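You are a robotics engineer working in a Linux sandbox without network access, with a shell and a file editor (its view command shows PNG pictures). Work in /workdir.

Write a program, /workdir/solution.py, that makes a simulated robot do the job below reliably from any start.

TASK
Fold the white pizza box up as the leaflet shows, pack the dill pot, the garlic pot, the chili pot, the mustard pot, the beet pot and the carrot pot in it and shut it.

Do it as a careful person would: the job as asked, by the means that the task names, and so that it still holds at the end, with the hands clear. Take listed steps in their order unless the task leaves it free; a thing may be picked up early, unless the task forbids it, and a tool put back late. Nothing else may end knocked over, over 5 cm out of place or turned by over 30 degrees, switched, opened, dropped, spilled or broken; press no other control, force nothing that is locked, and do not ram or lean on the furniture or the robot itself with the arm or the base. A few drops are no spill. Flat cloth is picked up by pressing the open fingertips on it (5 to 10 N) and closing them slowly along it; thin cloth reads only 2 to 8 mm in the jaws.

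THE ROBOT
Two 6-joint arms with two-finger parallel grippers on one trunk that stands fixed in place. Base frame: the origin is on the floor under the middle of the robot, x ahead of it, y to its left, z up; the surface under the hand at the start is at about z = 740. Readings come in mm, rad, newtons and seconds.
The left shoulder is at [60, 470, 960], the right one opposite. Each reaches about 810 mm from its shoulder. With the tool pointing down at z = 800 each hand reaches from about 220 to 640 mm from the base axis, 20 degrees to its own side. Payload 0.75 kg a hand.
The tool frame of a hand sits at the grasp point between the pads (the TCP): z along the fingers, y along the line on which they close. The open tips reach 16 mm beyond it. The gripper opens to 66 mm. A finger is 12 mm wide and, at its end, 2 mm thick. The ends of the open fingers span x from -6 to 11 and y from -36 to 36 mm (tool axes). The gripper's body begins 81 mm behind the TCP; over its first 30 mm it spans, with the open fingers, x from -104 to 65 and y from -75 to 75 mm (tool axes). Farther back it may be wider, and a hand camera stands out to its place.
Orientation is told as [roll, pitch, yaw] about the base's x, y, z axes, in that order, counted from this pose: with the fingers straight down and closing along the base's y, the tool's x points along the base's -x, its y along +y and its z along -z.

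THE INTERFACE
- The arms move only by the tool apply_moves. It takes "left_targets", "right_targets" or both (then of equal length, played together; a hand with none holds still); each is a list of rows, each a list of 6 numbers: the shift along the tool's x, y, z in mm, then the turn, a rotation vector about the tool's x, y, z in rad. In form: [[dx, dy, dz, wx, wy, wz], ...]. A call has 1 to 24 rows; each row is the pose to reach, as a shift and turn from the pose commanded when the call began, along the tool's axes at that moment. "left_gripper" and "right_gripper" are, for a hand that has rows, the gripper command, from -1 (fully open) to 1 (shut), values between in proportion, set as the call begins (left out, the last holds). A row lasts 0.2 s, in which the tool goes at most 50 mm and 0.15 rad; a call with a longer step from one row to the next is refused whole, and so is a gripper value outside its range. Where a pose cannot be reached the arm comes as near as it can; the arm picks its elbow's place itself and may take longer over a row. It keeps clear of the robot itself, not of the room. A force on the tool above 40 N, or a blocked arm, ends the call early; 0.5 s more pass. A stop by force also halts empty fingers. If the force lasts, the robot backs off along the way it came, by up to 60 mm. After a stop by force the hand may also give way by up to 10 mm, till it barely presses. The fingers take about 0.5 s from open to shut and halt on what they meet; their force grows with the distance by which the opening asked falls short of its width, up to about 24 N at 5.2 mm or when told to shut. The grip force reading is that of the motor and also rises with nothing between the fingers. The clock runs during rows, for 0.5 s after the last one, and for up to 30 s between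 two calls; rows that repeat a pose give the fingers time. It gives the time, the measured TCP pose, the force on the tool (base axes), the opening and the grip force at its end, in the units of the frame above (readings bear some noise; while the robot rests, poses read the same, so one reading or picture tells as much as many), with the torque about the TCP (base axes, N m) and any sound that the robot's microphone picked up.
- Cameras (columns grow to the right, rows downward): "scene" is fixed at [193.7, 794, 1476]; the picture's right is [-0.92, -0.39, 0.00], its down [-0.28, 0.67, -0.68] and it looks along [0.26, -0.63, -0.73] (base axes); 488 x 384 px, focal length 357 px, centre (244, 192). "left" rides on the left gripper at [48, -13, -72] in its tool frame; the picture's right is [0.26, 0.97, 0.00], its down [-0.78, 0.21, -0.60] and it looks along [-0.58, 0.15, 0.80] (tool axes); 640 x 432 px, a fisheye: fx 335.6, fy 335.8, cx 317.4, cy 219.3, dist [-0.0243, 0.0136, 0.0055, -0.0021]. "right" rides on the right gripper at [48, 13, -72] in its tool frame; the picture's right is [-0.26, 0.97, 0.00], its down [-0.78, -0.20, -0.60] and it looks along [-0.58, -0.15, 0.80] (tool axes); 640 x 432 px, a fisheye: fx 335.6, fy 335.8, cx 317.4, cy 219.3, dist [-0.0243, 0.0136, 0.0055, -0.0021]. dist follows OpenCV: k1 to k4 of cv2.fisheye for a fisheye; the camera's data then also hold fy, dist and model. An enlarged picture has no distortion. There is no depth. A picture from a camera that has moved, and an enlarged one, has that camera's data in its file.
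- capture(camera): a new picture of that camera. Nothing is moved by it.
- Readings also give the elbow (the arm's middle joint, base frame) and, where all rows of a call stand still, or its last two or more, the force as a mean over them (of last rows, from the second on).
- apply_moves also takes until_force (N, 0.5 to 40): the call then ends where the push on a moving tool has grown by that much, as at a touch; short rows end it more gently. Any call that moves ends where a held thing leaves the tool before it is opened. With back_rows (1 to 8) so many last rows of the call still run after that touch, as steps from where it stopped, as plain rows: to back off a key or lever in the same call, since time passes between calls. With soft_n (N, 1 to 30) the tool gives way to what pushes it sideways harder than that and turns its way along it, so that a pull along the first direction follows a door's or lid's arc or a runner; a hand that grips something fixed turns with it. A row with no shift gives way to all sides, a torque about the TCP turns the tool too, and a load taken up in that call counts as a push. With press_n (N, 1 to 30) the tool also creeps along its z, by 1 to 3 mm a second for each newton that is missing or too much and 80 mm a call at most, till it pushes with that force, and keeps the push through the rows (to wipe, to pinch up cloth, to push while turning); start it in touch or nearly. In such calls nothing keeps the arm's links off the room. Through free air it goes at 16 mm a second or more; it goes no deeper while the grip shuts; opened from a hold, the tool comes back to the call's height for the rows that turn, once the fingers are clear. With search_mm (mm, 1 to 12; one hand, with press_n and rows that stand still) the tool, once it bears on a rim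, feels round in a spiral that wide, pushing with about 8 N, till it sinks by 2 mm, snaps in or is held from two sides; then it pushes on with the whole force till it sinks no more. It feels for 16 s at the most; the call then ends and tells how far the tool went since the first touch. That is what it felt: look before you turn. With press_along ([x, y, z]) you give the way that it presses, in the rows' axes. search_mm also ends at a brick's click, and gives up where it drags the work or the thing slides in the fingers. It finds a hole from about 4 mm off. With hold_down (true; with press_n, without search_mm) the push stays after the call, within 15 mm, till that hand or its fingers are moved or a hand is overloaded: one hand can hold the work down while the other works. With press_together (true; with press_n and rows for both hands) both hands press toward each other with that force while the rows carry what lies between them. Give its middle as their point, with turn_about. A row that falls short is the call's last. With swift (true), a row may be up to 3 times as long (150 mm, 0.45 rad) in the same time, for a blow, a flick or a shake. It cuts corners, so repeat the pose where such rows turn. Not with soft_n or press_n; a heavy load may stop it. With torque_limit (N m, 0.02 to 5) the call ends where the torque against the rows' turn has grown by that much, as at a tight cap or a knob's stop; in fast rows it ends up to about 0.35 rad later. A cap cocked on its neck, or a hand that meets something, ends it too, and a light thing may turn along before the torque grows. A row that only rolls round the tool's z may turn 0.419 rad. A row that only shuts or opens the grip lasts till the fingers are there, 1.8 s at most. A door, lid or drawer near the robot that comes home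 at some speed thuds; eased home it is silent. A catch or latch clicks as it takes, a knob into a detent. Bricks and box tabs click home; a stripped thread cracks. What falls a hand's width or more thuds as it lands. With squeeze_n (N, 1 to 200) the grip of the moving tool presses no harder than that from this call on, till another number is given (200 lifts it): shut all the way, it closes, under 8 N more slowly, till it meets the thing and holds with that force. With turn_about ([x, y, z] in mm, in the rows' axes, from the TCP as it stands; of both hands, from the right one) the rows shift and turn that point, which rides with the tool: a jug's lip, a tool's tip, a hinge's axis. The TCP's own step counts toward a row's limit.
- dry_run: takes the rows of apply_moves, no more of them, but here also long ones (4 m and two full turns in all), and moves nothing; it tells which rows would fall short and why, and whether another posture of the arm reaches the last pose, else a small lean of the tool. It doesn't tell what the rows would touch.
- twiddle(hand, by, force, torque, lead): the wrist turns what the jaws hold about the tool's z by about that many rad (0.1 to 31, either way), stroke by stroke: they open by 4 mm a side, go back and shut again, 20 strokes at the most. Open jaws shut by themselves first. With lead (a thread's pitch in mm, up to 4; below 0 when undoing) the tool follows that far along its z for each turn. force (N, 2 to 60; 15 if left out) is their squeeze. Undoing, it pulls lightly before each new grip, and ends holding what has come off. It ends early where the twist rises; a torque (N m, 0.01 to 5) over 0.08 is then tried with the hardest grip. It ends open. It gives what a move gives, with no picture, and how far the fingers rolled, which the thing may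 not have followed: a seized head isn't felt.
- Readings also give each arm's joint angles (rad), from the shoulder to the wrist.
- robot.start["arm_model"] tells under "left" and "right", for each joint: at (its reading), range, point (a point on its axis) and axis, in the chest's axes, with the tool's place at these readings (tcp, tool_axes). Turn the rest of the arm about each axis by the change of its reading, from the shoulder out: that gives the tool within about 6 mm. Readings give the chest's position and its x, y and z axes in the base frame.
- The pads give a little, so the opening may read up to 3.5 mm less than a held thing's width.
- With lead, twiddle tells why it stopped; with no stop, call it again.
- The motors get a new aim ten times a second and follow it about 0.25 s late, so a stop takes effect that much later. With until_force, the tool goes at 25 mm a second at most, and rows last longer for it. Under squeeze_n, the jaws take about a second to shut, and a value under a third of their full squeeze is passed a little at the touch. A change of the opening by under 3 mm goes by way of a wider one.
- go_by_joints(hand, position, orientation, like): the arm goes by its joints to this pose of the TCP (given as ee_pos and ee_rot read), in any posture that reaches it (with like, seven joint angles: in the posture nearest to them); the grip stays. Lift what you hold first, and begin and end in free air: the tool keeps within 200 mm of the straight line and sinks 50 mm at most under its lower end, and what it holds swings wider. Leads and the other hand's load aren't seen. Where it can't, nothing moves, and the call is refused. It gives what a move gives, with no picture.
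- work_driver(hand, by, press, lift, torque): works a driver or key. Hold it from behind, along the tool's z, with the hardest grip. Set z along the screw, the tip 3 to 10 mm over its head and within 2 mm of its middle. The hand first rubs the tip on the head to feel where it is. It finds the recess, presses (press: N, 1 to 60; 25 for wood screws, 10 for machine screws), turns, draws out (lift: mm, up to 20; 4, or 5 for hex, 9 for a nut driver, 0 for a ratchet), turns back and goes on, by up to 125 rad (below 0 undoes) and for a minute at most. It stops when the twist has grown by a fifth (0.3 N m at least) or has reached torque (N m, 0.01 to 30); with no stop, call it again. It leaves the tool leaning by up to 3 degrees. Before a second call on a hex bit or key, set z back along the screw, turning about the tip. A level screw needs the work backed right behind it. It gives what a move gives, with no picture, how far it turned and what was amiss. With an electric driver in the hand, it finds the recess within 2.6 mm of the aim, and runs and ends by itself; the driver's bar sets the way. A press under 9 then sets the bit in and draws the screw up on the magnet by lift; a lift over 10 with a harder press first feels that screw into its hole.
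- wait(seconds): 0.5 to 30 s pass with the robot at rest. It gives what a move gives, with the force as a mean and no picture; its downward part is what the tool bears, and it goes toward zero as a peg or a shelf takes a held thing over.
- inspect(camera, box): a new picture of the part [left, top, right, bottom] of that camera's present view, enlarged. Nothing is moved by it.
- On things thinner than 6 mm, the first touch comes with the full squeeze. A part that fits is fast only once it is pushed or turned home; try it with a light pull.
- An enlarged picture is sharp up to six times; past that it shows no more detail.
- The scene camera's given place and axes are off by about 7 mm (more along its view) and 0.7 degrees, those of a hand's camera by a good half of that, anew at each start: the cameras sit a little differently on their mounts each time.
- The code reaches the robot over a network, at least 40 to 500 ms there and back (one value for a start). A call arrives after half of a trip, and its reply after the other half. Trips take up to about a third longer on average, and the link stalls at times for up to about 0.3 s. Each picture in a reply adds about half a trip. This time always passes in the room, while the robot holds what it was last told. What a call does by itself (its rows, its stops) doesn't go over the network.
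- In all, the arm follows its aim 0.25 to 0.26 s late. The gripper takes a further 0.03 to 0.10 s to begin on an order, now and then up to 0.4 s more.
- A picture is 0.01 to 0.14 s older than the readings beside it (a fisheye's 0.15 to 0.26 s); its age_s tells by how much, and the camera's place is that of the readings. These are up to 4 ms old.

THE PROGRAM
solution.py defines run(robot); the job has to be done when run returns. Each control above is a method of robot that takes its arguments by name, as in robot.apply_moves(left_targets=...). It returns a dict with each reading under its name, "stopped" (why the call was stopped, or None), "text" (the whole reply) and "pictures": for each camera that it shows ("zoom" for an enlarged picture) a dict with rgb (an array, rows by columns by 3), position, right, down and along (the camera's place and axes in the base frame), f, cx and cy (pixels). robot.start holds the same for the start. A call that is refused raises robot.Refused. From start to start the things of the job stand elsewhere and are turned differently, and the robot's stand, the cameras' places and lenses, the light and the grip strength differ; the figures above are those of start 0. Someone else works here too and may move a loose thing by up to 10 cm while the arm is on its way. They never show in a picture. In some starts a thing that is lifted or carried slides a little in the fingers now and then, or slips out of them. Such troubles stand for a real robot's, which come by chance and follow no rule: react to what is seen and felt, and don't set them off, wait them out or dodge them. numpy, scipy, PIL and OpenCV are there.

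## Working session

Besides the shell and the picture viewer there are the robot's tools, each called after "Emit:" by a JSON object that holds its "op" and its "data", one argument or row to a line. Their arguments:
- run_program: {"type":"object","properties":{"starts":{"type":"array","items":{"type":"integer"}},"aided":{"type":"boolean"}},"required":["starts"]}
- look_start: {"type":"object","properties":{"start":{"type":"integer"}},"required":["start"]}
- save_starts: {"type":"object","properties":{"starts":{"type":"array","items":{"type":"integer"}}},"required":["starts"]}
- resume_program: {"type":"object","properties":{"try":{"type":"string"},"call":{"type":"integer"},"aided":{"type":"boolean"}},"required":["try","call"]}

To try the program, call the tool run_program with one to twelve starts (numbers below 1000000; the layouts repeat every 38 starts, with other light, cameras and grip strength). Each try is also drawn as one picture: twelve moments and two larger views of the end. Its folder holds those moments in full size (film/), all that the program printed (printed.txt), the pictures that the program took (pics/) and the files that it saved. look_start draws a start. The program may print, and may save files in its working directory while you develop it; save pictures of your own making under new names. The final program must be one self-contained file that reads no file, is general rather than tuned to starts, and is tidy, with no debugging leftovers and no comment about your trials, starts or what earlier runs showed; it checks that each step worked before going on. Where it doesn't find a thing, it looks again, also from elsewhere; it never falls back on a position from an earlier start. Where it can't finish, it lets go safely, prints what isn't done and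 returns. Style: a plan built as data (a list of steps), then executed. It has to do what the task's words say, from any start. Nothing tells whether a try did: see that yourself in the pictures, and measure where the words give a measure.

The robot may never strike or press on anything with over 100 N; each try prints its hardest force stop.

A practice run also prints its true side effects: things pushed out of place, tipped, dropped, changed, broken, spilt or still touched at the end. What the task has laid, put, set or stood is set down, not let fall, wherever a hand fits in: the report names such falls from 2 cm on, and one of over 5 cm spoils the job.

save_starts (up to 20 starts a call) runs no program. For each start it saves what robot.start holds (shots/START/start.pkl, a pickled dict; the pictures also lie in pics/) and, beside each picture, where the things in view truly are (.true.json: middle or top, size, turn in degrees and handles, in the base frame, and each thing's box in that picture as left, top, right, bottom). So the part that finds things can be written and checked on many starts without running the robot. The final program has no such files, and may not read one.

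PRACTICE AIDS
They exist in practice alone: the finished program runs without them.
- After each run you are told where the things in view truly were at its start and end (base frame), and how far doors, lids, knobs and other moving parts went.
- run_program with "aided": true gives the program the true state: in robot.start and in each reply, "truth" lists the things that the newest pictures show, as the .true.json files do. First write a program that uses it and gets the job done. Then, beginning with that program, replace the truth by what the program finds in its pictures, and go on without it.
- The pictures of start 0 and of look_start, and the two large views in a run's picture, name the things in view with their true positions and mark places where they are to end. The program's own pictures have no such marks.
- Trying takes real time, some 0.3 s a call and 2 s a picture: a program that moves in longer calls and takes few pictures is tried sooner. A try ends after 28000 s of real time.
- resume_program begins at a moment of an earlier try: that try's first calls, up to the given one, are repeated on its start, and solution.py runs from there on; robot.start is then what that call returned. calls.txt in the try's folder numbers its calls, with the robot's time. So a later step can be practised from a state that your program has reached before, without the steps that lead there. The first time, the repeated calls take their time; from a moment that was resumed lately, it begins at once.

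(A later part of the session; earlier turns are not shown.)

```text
truly, parts that move: white pizza box left front ear turns from 90 (shut) to 0 (open) degrees: -0 at the start, -14.3 to 131.8 on the way, 90.4 at the end; white pizza box left side turns from 90 (shut) to 0 (open) degrees: 0 at the start, 0 to 141.4 on the way, 89.6 at the end; white pizza box front wall turns from 90 (shut) to 0 (open) degrees: -0 at the start, -3.1 to 90.6 on the way, 89.4 at the end; white pizza box wall top turns from 90 (shut) to 0 (open) degrees: -0 at the start, -0.9 to 91.2 on the way, 88.2 at the end; white pizza box inner wall turns from 90 (shut) to 0 (open) degrees: 0 at the start, -0.2 to 135.7 on the way, 91 at the end; white pizza box left back ear turns from 90 (shut) to 0 (open) degrees: 0 at the start, -14.2 to 148.4 on the way, 89.4 at the end; white pizza box right front ear turns from 90 (shut) to 0 (open) degrees: -0 at the start, -6.2 to 136 on the way, 89.6 at the end; white pizza box right side turns from 90 (shut) to 0 (open) degrees: 0 at the start, 0 to 137.5 on the way, 89.6 at the end
The box is folded, packed and shut.

start 50: the program ran to its end; ended at 3178 s after 1689 calls; force stops 3, the hardest at 40 N; side effects: none; picture: runs/060_start50/film.png
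truly, at the start (base frame, mm): white pizza box middle [378.0, 223.0, 741.0], turned 3.0 degrees; dill pot middle [431.0, -96.0, 752.0], turned 112.0 degrees; white pizza box inside top [378.0, 225.0, 743.0], turned 3.0 degrees; garlic pot middle [333.0, -43.0, 752.0], turned 9.0 degrees; chili pot middle [466.0, -3.0, 752.0], turned 94.0 degrees; mustard pot middle [288.0, -116.0, 752.0], turned -65.0 degrees; beet pot middle [541.0, 20.0, 752.0], turned -80.0 degrees; carrot pot middle [524.0, -115.0, 752.0], turned -174.0 degrees; white pizza box right side middle [489.0, 230.0, 741.0], turned to 0.0 degrees (shut 90.0, open 0.0); white pizza box right back ear middle [482.0, 345.0, 741.0], turned to 0.0 degrees (shut 90.0, open 0.0); white pizza box back wall middle [371.0, 339.0, 741.0], turned to -0.0 degrees (shut 90.0, open 0.0); white pizza box right front ear middle [495.0, 112.0, 741.0], turned to -0.0 degrees (shut 90.0, open 0.0); wiper cage middle [340.0, -240.0, 768.0], turned -70.0 degrees; white pizza box front wall middle [385.0, 107.0, 741.0], turned to -0.0 degrees (shut 90.0, open 0.0); pizza box leaflet middle [700.0, 263.0, 873.0], turned -93.0 degrees; white pizza box left side middle [268.0, 217.0, 741.0], turned to 0.0 degrees (shut 90.0, open 0.0)
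truly, at the end (base frame, mm): white pizza box middle [415.0, 210.0, 741.0], turned -5.0 degrees; white pizza box inside top [415.0, 211.0, 743.0], turned -5.0 degrees; white pizza box left back ear middle [363.0, 303.0, 766.0], turned to 89.4 degrees (shut 90.0, open 0.0); cone sieve middle [330.0, -365.0, 769.0], turned -90.0 degrees; wiper cage middle [340.0, -240.0, 768.0], turned -70.0 degrees; white pizza box lid middle [415.0, 217.0, 787.0], turned to 94.1 degrees (shut 90.0, open 0.0); white pizza box back wall middle [422.0, 302.0, 766.0], turned to 87.5 degrees (shut 90.0, open 0.0); white pizza box left lid wing middle [334.0, 220.0, 768.0], turned to 92.5 degrees (shut 90.0, open 0.0); white pizza box left side middle [328.0, 217.0, 766.0], turned to 89.6 degrees (shut 90.0, open 0.0); spouted bowl middle [499.0, -310.0, 773.0], turned -90.0 degrees; orange seal ring middle [300.0, -463.0, 744.0], turned -90.0 degrees; white pizza box wall top middle [408.0, 121.0, 790.0], turned to 87.8 degrees (shut 90.0, open 0.0); white pizza box right side middle [501.0, 203.0, 766.0], turned to 89.6 degrees (shut 90.0, open 0.0); white pizza box inner wall middle [408.0, 125.0, 766.0], turned to 91.3 degrees (shut 90.0, open 0.0); white pizza box front wall middle [407.0, 118.0, 766.0], turned to 89.4 degrees (shut 90.0, open 0.0); strainer stand middle [460.0, -525.0, 793.0], turned -90.0 degrees
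truly, parts that move: white pizza box right side turns from 90 (shut) to 0 (open) degrees: 0 at the start, 0 to 137.8 on the way, 89.6 at the end; white pizza box right back ear turns from 90 (shut) to 0 (open) degrees: 0 at the start, -6.8 to 151.8 on the way, 89.7 at the end; white pizza box back wall turns from 90 (shut) to 0 (open) degrees: -0 at the start, -0.4 to 87.5 on the way, 87.5 at the end; white pizza box right front ear turns from 90 (shut) to 0 (open) degrees: -0 at the start, -6.8 to 135.9 on the way, 89.6 at the end; white pizza box front wall turns from 90 (shut) to 0 (open) degrees: -0 at the start, -2.5 to 91.8 on the way, 89.4 at the end; white pizza box left side turns from 90 (shut) to 0 (open) degrees: 0 at the start, 0 to 143.2 on the way, 89.6 at the end; white pizza box wall top turns from 90 (shut) to 0 (open) degrees: -0 at the start, -0.6 to 90.7 on the way, 87.8 at the end; white pizza box left back ear turns from 90 (shut) to 0 (open) degrees: 0 at the start, -20 to 150 on the way, 89.4 at the end
The box is folded, packed and shut.

start 51: the program ran to its end; ended at 3008 s after 1683 calls; force stops 1, the hardest at 40 N; side effects: none; picture: runs/060_start51/film.png
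truly, at the start (base frame, mm): white pizza box middle [459.0, 187.0, 741.0], turned -32.0 degrees; dill pot middle [447.0, -111.0, 752.0], turned 32.0 degrees; white pizza box inside top [460.0, 188.0, 743.0], turned -32.0 degrees; garlic pot middle [283.0, -229.0, 752.0], turned -8.0 degrees; chili pot middle [379.0, -228.0, 752.0], turned -107.0 degrees; mustard pot middle [363.0, -114.0, 752.0], turned 88.0 degrees; beet pot middle [522.0, -53.0, 752.0], turned -152.0 degrees; carrot pot middle [537.0, -160.0, 752.0], turned -87.0 degrees; white pizza box wall top middle [384.0, 65.0, 741.0], turned to -0.0 degrees (shut 90.0, open 0.0); white pizza box inner wall middle [370.0, 42.0, 741.0], turned to 0.0 degrees (shut 90.0, open 0.0); white pizza box front wall middle [398.0, 88.0, 741.0], turned to -0.0 degrees (shut 90.0, open 0.0); white pizza box left front ear middle [303.0, 145.0, 741.0], turned to -0.0 degrees (shut 90.0, open 0.0); wiper cage middle [340.0, -390.0, 768.0], turned -70.0 degrees; white pizza box left side middle [365.0, 245.0, 741.0], turned to 0.0 degrees (shut 90.0, open 0.0); white pizza box right front ear middle [491.0, 29.0, 741.0], turned to -0.0 degrees (shut 90.0, open 0.0); spouted bowl middle [499.0, -460.0, 773.0], turned -90.0 degrees
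truly, at the end (base frame, mm): white pizza box middle [406.0, 198.0, 741.0], turned -6.0 degrees; white pizza box inside top [406.0, 199.0, 743.0], turned -6.0 degrees; wiper cage middle [340.0, -390.0, 768.0], turned -70.0 degrees; white pizza box lid middle [406.0, 205.0, 786.0], turned to 94.7 degrees (shut 90.0, open 0.0); white pizza box back wall middle [415.0, 290.0, 766.0], turned to 87.5 degrees (shut 90.0, open 0.0); white pizza box left lid wing middle [324.0, 211.0, 767.0], turned to 90.0 degrees (shut 90.0, open 0.0); white pizza box left side middle [319.0, 207.0, 766.0], turned to 89.6 degrees (shut 90.0, open 0.0); cone sieve middle [330.0, -515.0, 769.0], turned -90.0 degrees; white pizza box wall top middle [396.0, 110.0, 790.0], turned to 88.7 degrees (shut 90.0, open 0.0); white pizza box right side middle [492.0, 188.0, 766.0], turned to 89.6 degrees (shut 90.0, open 0.0); white pizza box inner wall middle [397.0, 113.0, 766.0], turned to 90.4 degrees (shut 90.0, open 0.0); white pizza box front wall middle [396.0, 106.0, 766.0], turned to 89.4 degrees (shut 90.0, open 0.0); spouted bowl middle [499.0, -460.0, 773.0], turned -90.0 degrees; flat lid middle [309.0, 581.0, 764.0], turned -88.0 degrees; flat lid middle [393.0, 583.0, 764.0], turned -88.0 degrees; orange seal ring middle [300.0, -613.0, 744.0], turned -90.0 degrees
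truly, parts that move: white pizza box wall top turns from 90 (shut) to 0 (open) degrees: -0 at the start, -0.5 to 91.4 on the way, 88.7 at the end; white pizza box inner wall turns from 90 (shut) to 0 (open) degrees: 0 at the start, -0.3 to 140.5 on the way, 90.4 at the end; white pizza box front wall turns from 90 (shut) to 0 (open) degrees: -0 at the start, -0.3 to 91.4 on the way, 89.4 at the end; white pizza box left front ear turns from 90 (shut) to 0 (open) degrees: -0 at the start, -14 to 130.4 on the way, 89.6 at the end; white pizza box left side turns from 90 (shut) to 0 (open) degrees: 0 at the start, 0 to 141.2 on the way, 89.6 at the end; white pizza box right front ear turns from 90 (shut) to 0 (open) degrees: -0 at the start, -17.1 to 136 on the way, 89.6 at the end; white pizza box left back ear turns from 90 (shut) to 0 (open) degrees: 0 at the start, -14 to 151.5 on the way, 89.4 at the end; white pizza box back wall turns from 90 (shut) to 0 (open) degrees: -0 at the start, -0.6 to 87.5 on the way, 87.5 at the end
The box is folded, packed and shut.

start 53: the program ran to its end; ended at 3260 s after 1875 calls; force stops 4, the hardest at 40 N; side effects: none; picture: runs/060_start53/film.png
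truly, at the start (base frame, mm): white pizza box middle [395.0, 235.0, 741.0], turned -11.0 degrees; dill pot middle [514.0, -20.0, 752.0], turned -24.0 degrees; white pizza box inside top [396.0, 237.0, 743.0], turned -11.0 degrees; garlic pot middle [583.0, -192.0, 752.0], turned -119.0 degrees; chili pot middle [393.0, -92.0, 752.0], turned 168.0 degrees; mustard pot middle [468.0, -202.0, 752.0], turned -83.0 degrees; beet pot middle [368.0, -21.0, 752.0], turned 66.0 degrees; carrot pot middle [496.0, -120.0, 752.0], turned 120.0 degrees; white pizza box left front ear middle [265.0, 140.0, 741.0], turned to -0.0 degrees (shut 90.0, open 0.0); white pizza box front wall middle [374.0, 122.0, 741.0], turned to -0.0 degrees (shut 90.0, open 0.0); white pizza box left side middle [287.0, 256.0, 741.0], turned to 0.0 degrees (shut 90.0, open 0.0); white pizza box wall top middle [369.0, 95.0, 741.0], turned to -0.0 degrees (shut 90.0, open 0.0); white pizza box inner wall middle [364.0, 68.0, 741.0], turned to 0.0 degrees (shut 90.0, open 0.0); wiper cage middle [340.0, -290.0, 768.0], turned -70.0 degrees; white pizza box right front ear middle [483.0, 100.0, 741.0], turned to -0.0 degrees (shut 90.0, open 0.0); white pizza box right side middle [504.0, 215.0, 741.0], turned to 0.0 degrees (shut 90.0, open 0.0)
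truly, at the end (base frame, mm): white pizza box middle [405.0, 199.0, 741.0], turned -5.0 degrees; white pizza box inside top [405.0, 200.0, 743.0], turned -5.0 degrees; wiper cage middle [340.0, -290.0, 768.0], turned -70.0 degrees; white pizza box left back ear middle [353.0, 292.0, 766.0], turned to 89.4 degrees (shut 90.0, open 0.0); cone sieve middle [330.0, -415.0, 769.0], turned -90.0 degrees; white pizza box lid middle [405.0, 206.0, 786.0], turned to 94.7 degrees (shut 90.0, open 0.0); white pizza box back wall middle [413.0, 291.0, 766.0], turned to 87.5 degrees (shut 90.0, open 0.0); white pizza box left lid wing middle [324.0, 210.0, 767.0], turned to 91.7 degrees (shut 90.0, open 0.0); white pizza box left side middle [318.0, 206.0, 766.0], turned to 89.6 degrees (shut 90.0, open 0.0); spouted bowl middle [499.0, -360.0, 773.0], turned -90.0 degrees; white pizza box wall top middle [397.0, 111.0, 790.0], turned to 86.4 degrees (shut 90.0, open 0.0); white pizza box right side middle [491.0, 191.0, 766.0], turned to 89.6 degrees (shut 90.0, open 0.0); white pizza box inner wall middle [397.0, 114.0, 766.0], turned to 92.8 degrees (shut 90.0, open 0.0); orange seal ring middle [300.0, -513.0, 744.0], turned -90.0 degrees; white pizza box front wall middle [396.0, 107.0, 766.0], turned to 89.4 degrees (shut 90.0, open 0.0); strainer stand middle [460.0, -575.0, 793.0], turned -90.0 degrees
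truly, parts that move: white pizza box left front ear turns from 90 (shut) to 0 (open) degrees: -0 at the start, -25.2 to 128.8 on the way, 89.6 at the end; white pizza box front wall turns from 90 (shut) to 0 (open) degrees: -0 at the start, -0.3 to 90.6 on the way, 89.4 at the end; white pizza box left side turns from 90 (shut) to 0 (open) degrees: 0 at the start, 0 to 145.1 on the way, 89.6 at the end; white pizza box wall top turns from 90 (shut) to 0 (open) degrees: -0 at the start, -0.8 to 90 on the way, 86.4 at the end; white pizza box inner wall turns from 90 (shut) to 0 (open) degrees: 0 at the start, -0.1 to 142.2 on the way, 92.8 at the end; white pizza box right front ear turns from 90 (shut) to 0 (open) degrees: -0 at the start, -4.1 to 134.3 on the way, 89.6 at the end; white pizza box right side turns from 90 (shut) to 0 (open) degrees: 0 at the start, 0 to 136.5 on the way, 89.6 at the end; white pizza box back wall turns from 90 (shut) to 0 (open) degrees: -0 at the start, -0.6 to 87.5 on the way, 87.5 at the end
Trouble (roll the inner wall over until its tabs click): the inner wall is not in the fingers
Trouble (fold up the back wall and the lid): the box cannot be made out
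The box is folded, packed and shut.

start 58: the program ran to its end; ended at 3171 s after 1758 calls; force stops 2, the hardest at 40 N; side effects: none; picture: runs/060_start58/film.png
truly, at the start (base frame, mm): white pizza box middle [349.0, 233.0, 741.0], turned 2.0 degrees; dill pot middle [531.0, 115.0, 752.0], turned -122.0 degrees; white pizza box inside top [349.0, 235.0, 743.0], turned 2.0 degrees; garlic pot middle [347.0, -157.0, 752.0], turned -125.0 degrees; chili pot middle [482.0, -96.0, 752.0], turned 112.0 degrees; mustard pot middle [448.0, -178.0, 752.0], turned -167.0 degrees; beet pot middle [567.0, -14.0, 752.0], turned -53.0 degrees; carrot pot middle [543.0, -211.0, 752.0], turned -140.0 degrees; white pizza box front wall middle [354.0, 117.0, 741.0], turned to -0.0 degrees (shut 90.0, open 0.0); white pizza box wall top middle [355.0, 90.0, 741.0], turned to -0.0 degrees (shut 90.0, open 0.0); white pizza box right front ear middle [464.0, 120.0, 741.0], turned to -0.0 degrees (shut 90.0, open 0.0); white pizza box inner wall middle [356.0, 63.0, 741.0], turned to 0.0 degrees (shut 90.0, open 0.0); white pizza box right side middle [460.0, 237.0, 741.0], turned to 0.0 degrees (shut 90.0, open 0.0); white pizza box left front ear middle [243.0, 111.0, 741.0], turned to -0.0 degrees (shut 90.0, open 0.0); white pizza box left side middle [239.0, 229.0, 741.0], turned to 0.0 degrees (shut 90.0, open 0.0); wiper cage middle [340.0, -290.0, 768.0], turned -70.0 degrees
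truly, at the end (base frame, mm): white pizza box middle [403.0, 206.0, 741.0], turned -5.0 degrees; white pizza box inside top [403.0, 208.0, 743.0], turned -5.0 degrees; wiper cage middle [340.0, -290.0, 768.0], turned -70.0 degrees; white pizza box back wall middle [412.0, 298.0, 766.0], turned to 87.5 degrees (shut 90.0, open 0.0); white pizza box lid middle [404.0, 213.0, 786.0], turned to 94.7 degrees (shut 90.0, open 0.0); cone sieve middle [330.0, -415.0, 769.0], turned -90.0 degrees; white pizza box left lid wing middle [322.0, 218.0, 767.0], turned to 90.6 degrees (shut 90.0, open 0.0); white pizza box left side middle [317.0, 214.0, 766.0], turned to 89.6 degrees (shut 90.0, open 0.0); white pizza box wall top middle [395.0, 118.0, 790.0], turned to 87.7 degrees (shut 90.0, open 0.0); spouted bowl middle [499.0, -360.0, 773.0], turned -90.0 degrees; white pizza box right side middle [490.0, 198.0, 766.0], turned to 89.6 degrees (shut 90.0, open 0.0); white pizza box inner wall middle [396.0, 122.0, 766.0], turned to 91.5 degrees (shut 90.0, open 0.0); white pizza box front wall middle [395.0, 115.0, 766.0], turned to 89.4 degrees (shut 90.0, open 0.0); orange seal ring middle [300.0, -513.0, 744.0], turned -90.0 degrees; strainer stand middle [460.0, -575.0, 793.0], turned -90.0 degrees; flat lid middle [308.0, 672.0, 764.0], turned -90.0 degrees
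truly, parts that move: white pizza box front wall turns from 90 (shut) to 0 (open) degrees: -0 at the start, -1 to 93.2 on the way, 89.4 at the end; white pizza box wall top turns from 90 (shut) to 0 (open) degrees: -0 at the start, -0.8 to 90.5 on the way, 87.7 at the end; white pizza box right front ear turns from 90 (shut) to 0 (open) degrees: -0 at the start, -12 to 137 on the way, 89.6 at the end; white pizza box inner wall turns from 90 (shut) to 0 (open) degrees: 0 at the start, -0.1 to 140.5 on the way, 91.5 at the end; white pizza box right side turns from 90 (shut) to 0 (open) degrees: 0 at the start, 0 to 140.3 on the way, 89.6 at the end; white pizza box left front ear turns from 90 (shut) to 0 (open) degrees: -0 at the start, -14.6 to 135.3 on the way, 89.6 at the end; white pizza box left side turns from 90 (shut) to 0 (open) degrees: 0 at the start, 0 to 141.5 on the way, 89.6 at the end; white pizza box left back ear turns from 90 (shut) to 0 (open) degrees: 0 at the start, -14.6 to 147.6 on the way, 89.4 at the end
Trouble (move pots out of the way): the dill pot is not in the fingers
The box is folded, packed and shut.

start 66: the program ran to its end; ended at 2828 s after 1678 calls; force stops 3, the hardest at 40 N; side effects: none; picture: runs/060_start66/film.png
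truly, at the start (base frame, mm): white pizza box middle [468.0, 277.0, 741.0], turned 24.0 degrees; dill pot middle [369.0, -119.0, 752.0], turned -13.0 degrees; white pizza box inside top [467.0, 279.0, 743.0], turned 24.0 degrees; garlic pot middle [619.0, -92.0, 752.0], turned 19.0 degrees; chili pot middle [457.0, -45.0, 752.0], turned -56.0 degrees; mustard pot middle [355.0, 33.0, 752.0], turned -144.0 degrees; beet pot middle [544.0, 28.0, 752.0], turned -120.0 degrees; carrot pot middle [469.0, 29.0, 752.0], turned -20.0 degrees; white pizza box back wall middle [421.0, 383.0, 741.0], turned to -0.0 degrees (shut 90.0, open 0.0); white pizza box left side middle [366.0, 232.0, 741.0], turned to 0.0 degrees (shut 90.0, open 0.0); white pizza box left back ear middle [320.0, 338.0, 741.0], turned to 0.0 degrees (shut 90.0, open 0.0); white pizza box right side middle [569.0, 322.0, 741.0], turned to 0.0 degrees (shut 90.0, open 0.0); white pizza box right back ear middle [522.0, 427.0, 741.0], turned to 0.0 degrees (shut 90.0, open 0.0); white pizza box front wall middle [514.0, 171.0, 741.0], turned to -0.0 degrees (shut 90.0, open 0.0); white pizza box left front ear middle [414.0, 125.0, 741.0], turned to -0.0 degrees (shut 90.0, open 0.0); white pizza box lid middle [376.0, 484.0, 741.0], turned to 0.0 degrees (shut 90.0, open 0.0)
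truly, at the end (base frame, mm): white pizza box inside top [409.0, 206.0, 743.0], turned -6.0 degrees; cone sieve middle [380.0, -365.0, 769.0], turned -90.0 degrees; white pizza box back wall middle [418.0, 297.0, 766.0], turned to 87.7 degrees (shut 90.0, open 0.0); white pizza box lid middle [409.0, 212.0, 786.0], turned to 94.4 degrees (shut 90.0, open 0.0); wiper cage middle [390.0, -240.0, 768.0], turned -70.0 degrees; white pizza box left lid wing middle [328.0, 218.0, 767.0], turned to 90.4 degrees (shut 90.0, open 0.0); white pizza box left side middle [322.0, 214.0, 766.0], turned to 89.6 degrees (shut 90.0, open 0.0); orange seal ring middle [350.0, -463.0, 744.0], turned -90.0 degrees; white pizza box wall top middle [399.0, 117.0, 790.0], turned to 86.7 degrees (shut 90.0, open 0.0); white pizza box right side middle [495.0, 195.0, 766.0], turned to 89.6 degrees (shut 90.0, open 0.0); white pizza box inner wall middle [399.0, 120.0, 766.0], turned to 92.5 degrees (shut 90.0, open 0.0); white pizza box front wall middle [399.0, 113.0, 766.0], turned to 89.4 degrees (shut 90.0, open 0.0); spouted bowl middle [549.0, -310.0, 773.0], turned -90.0 degrees; strainer stand middle [510.0, -525.0, 793.0], turned -90.0 degrees; juice cup middle [360.0, -660.0, 767.0], turned -90.0 degrees
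truly, parts that move: white pizza box back wall turns from 90 (shut) to 0 (open) degrees: -0 at the start, -0.6 to 87.7 on the way, 87.7 at the end; white pizza box left side turns from 90 (shut) to 0 (open) degrees: 0 at the start, 0 to 142.1 on the way, 89.6 at the end; white pizza box left back ear turns from 90 (shut) to 0 (open) degrees: 0 at the start, -16.8 to 149.8 on the way, 89.8 at the end; white pizza box right side turns from 90 (shut) to 0 (open) degrees: 0 at the start, 0 to 138.6 on the way, 89.6 at the end; white pizza box right back ear turns from 90 (shut) to 0 (open) degrees: 0 at the start, -8.5 to 150.9 on the way, 89.8 at the end; white pizza box front wall turns from 90 (shut) to 0 (open) degrees: -0 at the start, -0.3 to 91.7 on the way, 89.4 at the end; white pizza box left front ear turns from 90 (shut) to 0 (open) degrees: -0 at the start, -16.8 to 131.3 on the way, 89.6 at the end; white pizza box lid turns from 90 (shut) to 0 (open) degrees: 0 at the start, -1.5 to 94.4 on the way, 94.4 at the end
The box is folded, packed and shut.

start 69: the program ran to its end; ended at 3541 s after 2062 calls; force stops 4, the hardest at 40 N; side effects: none; picture: runs/060_start69/film.png
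truly, at the start (base frame, mm): white pizza box middle [412.0, 81.0, 741.0], turned 13.0 degrees; dill pot middle [334.0, -175.0, 752.0], turned 65.0 degrees; white pizza box inside top [411.0, 82.0, 743.0], turned 13.0 degrees; garlic pot middle [310.0, -278.0, 752.0], turned -97.0 degrees; chili pot middle [466.0, -284.0, 752.0], turned -104.0 degrees; mustard pot middle [632.0, -149.0, 752.0], turned 13.0 degrees; beet pot middle [402.0, -251.0, 752.0], turned 86.0 degrees; carrot pot middle [687.0, -223.0, 752.0], turned 40.0 degrees; wiper cage middle [390.0, -440.0, 768.0], turned -70.0 degrees; white pizza box left side middle [304.0, 55.0, 741.0], turned to 0.0 degrees (shut 90.0, open 0.0); white pizza box left back ear middle [278.0, 167.0, 741.0], turned to 0.0 degrees (shut 90.0, open 0.0); white pizza box left front ear middle [331.0, -59.0, 741.0], turned to -0.0 degrees (shut 90.0, open 0.0); white pizza box back wall middle [385.0, 193.0, 741.0], turned to -0.0 degrees (shut 90.0, open 0.0); white pizza box front wall middle [438.0, -32.0, 741.0], turned to -0.0 degrees (shut 90.0, open 0.0); spouted bowl middle [549.0, -510.0, 773.0], turned -90.0 degrees; cone sieve middle [380.0, -565.0, 769.0], turned -90.0 degrees
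truly, at the end (base frame, mm): white pizza box middle [426.0, 176.0, 741.0], turned -2.0 degrees; dill pot middle [477.0, 210.0, 755.0], turned 135.0 degrees; white pizza box inside top [426.0, 177.0, 743.0], turned -2.0 degrees; garlic pot middle [429.0, 214.0, 755.0], turned -16.0 degrees; chili pot middle [427.0, 141.0, 755.0], turned -12.0 degrees; mustard pot middle [479.0, 137.0, 755.0], turned 130.0 degrees; beet pot middle [373.0, 216.0, 755.0], turned 171.0 degrees; carrot pot middle [374.0, 143.0, 755.0], turned 104.0 degrees; white pizza box lid flap middle [429.0, 239.0, 962.0], turned to 5.4 degrees (shut 90.0, open 0.0); white pizza box left lid wing middle [348.0, 257.0, 859.0], turned to 91.7 degrees (shut 90.0, open 0.0); white pizza box lid middle [430.0, 272.0, 862.0], turned to 56.2 degrees (shut 90.0, open 0.0); white pizza box right lid wing middle [512.0, 250.0, 859.0], turned to 87.7 degrees (shut 90.0, open 0.0); white pizza box left back ear middle [370.0, 267.0, 766.0], turned to 89.0 degrees (shut 90.0, open 0.0); white pizza box back wall middle [430.0, 282.0, 760.0], turned to 50.8 degrees (shut 90.0, open 0.0); wiper cage middle [390.0, -440.0, 768.0], turned -70.0 degrees; white pizza box left side middle [339.0, 179.0, 766.0], turned to 89.2 degrees (shut 90.0, open 0.0)
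truly, parts that move: white pizza box left side turns from 90 (shut) to 0 (open) degrees: 0 at the start, 0 to 140.8 on the way, 89.2 at the end; white pizza box left back ear turns from 90 (shut) to 0 (open) degrees: 0 at the start, -13 to 149.7 on the way, 89 at the end; white pizza box left front ear turns from 90 (shut) to 0 (open) degrees: -0 at the start, -13 to 134.2 on the way, 89.6 at the end; white pizza box back wall turns from 90 (shut) to 0 (open) degrees: -0 at the start, -0.7 to 86.2 on the way, 50.8 at the end; white pizza box front wall turns from 90 (shut) to 0 (open) degrees: -0 at the start, -2 to 90.7 on the way, 89.4 at the end; white pizza box lid turns from 90 (shut) to 0 (open) degrees: 0 at the start, -1.3 to 92.3 on the way, 56.2 at the end; white pizza box left lid wing turns from 90 (shut) to 0 (open) degrees: 0 at the start, 0 to 154.7 on the way, 91.7 at the end; white pizza box right back ear turns from 90 (shut) to 0 (open) degrees: 0 at the start, -14.5 to 151 on the way, 88.1 at the end
Trouble (pack the six pots): the beet pot is not in the fingers
Trouble (shut the lid): the lid flap does not go inside the front wall
Trouble (shut the lid): the box cannot be made out
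Trouble (shut the lid): the box cannot be made out
Trouble (shut the lid): the box cannot be made out
Not done: shut the lid
```

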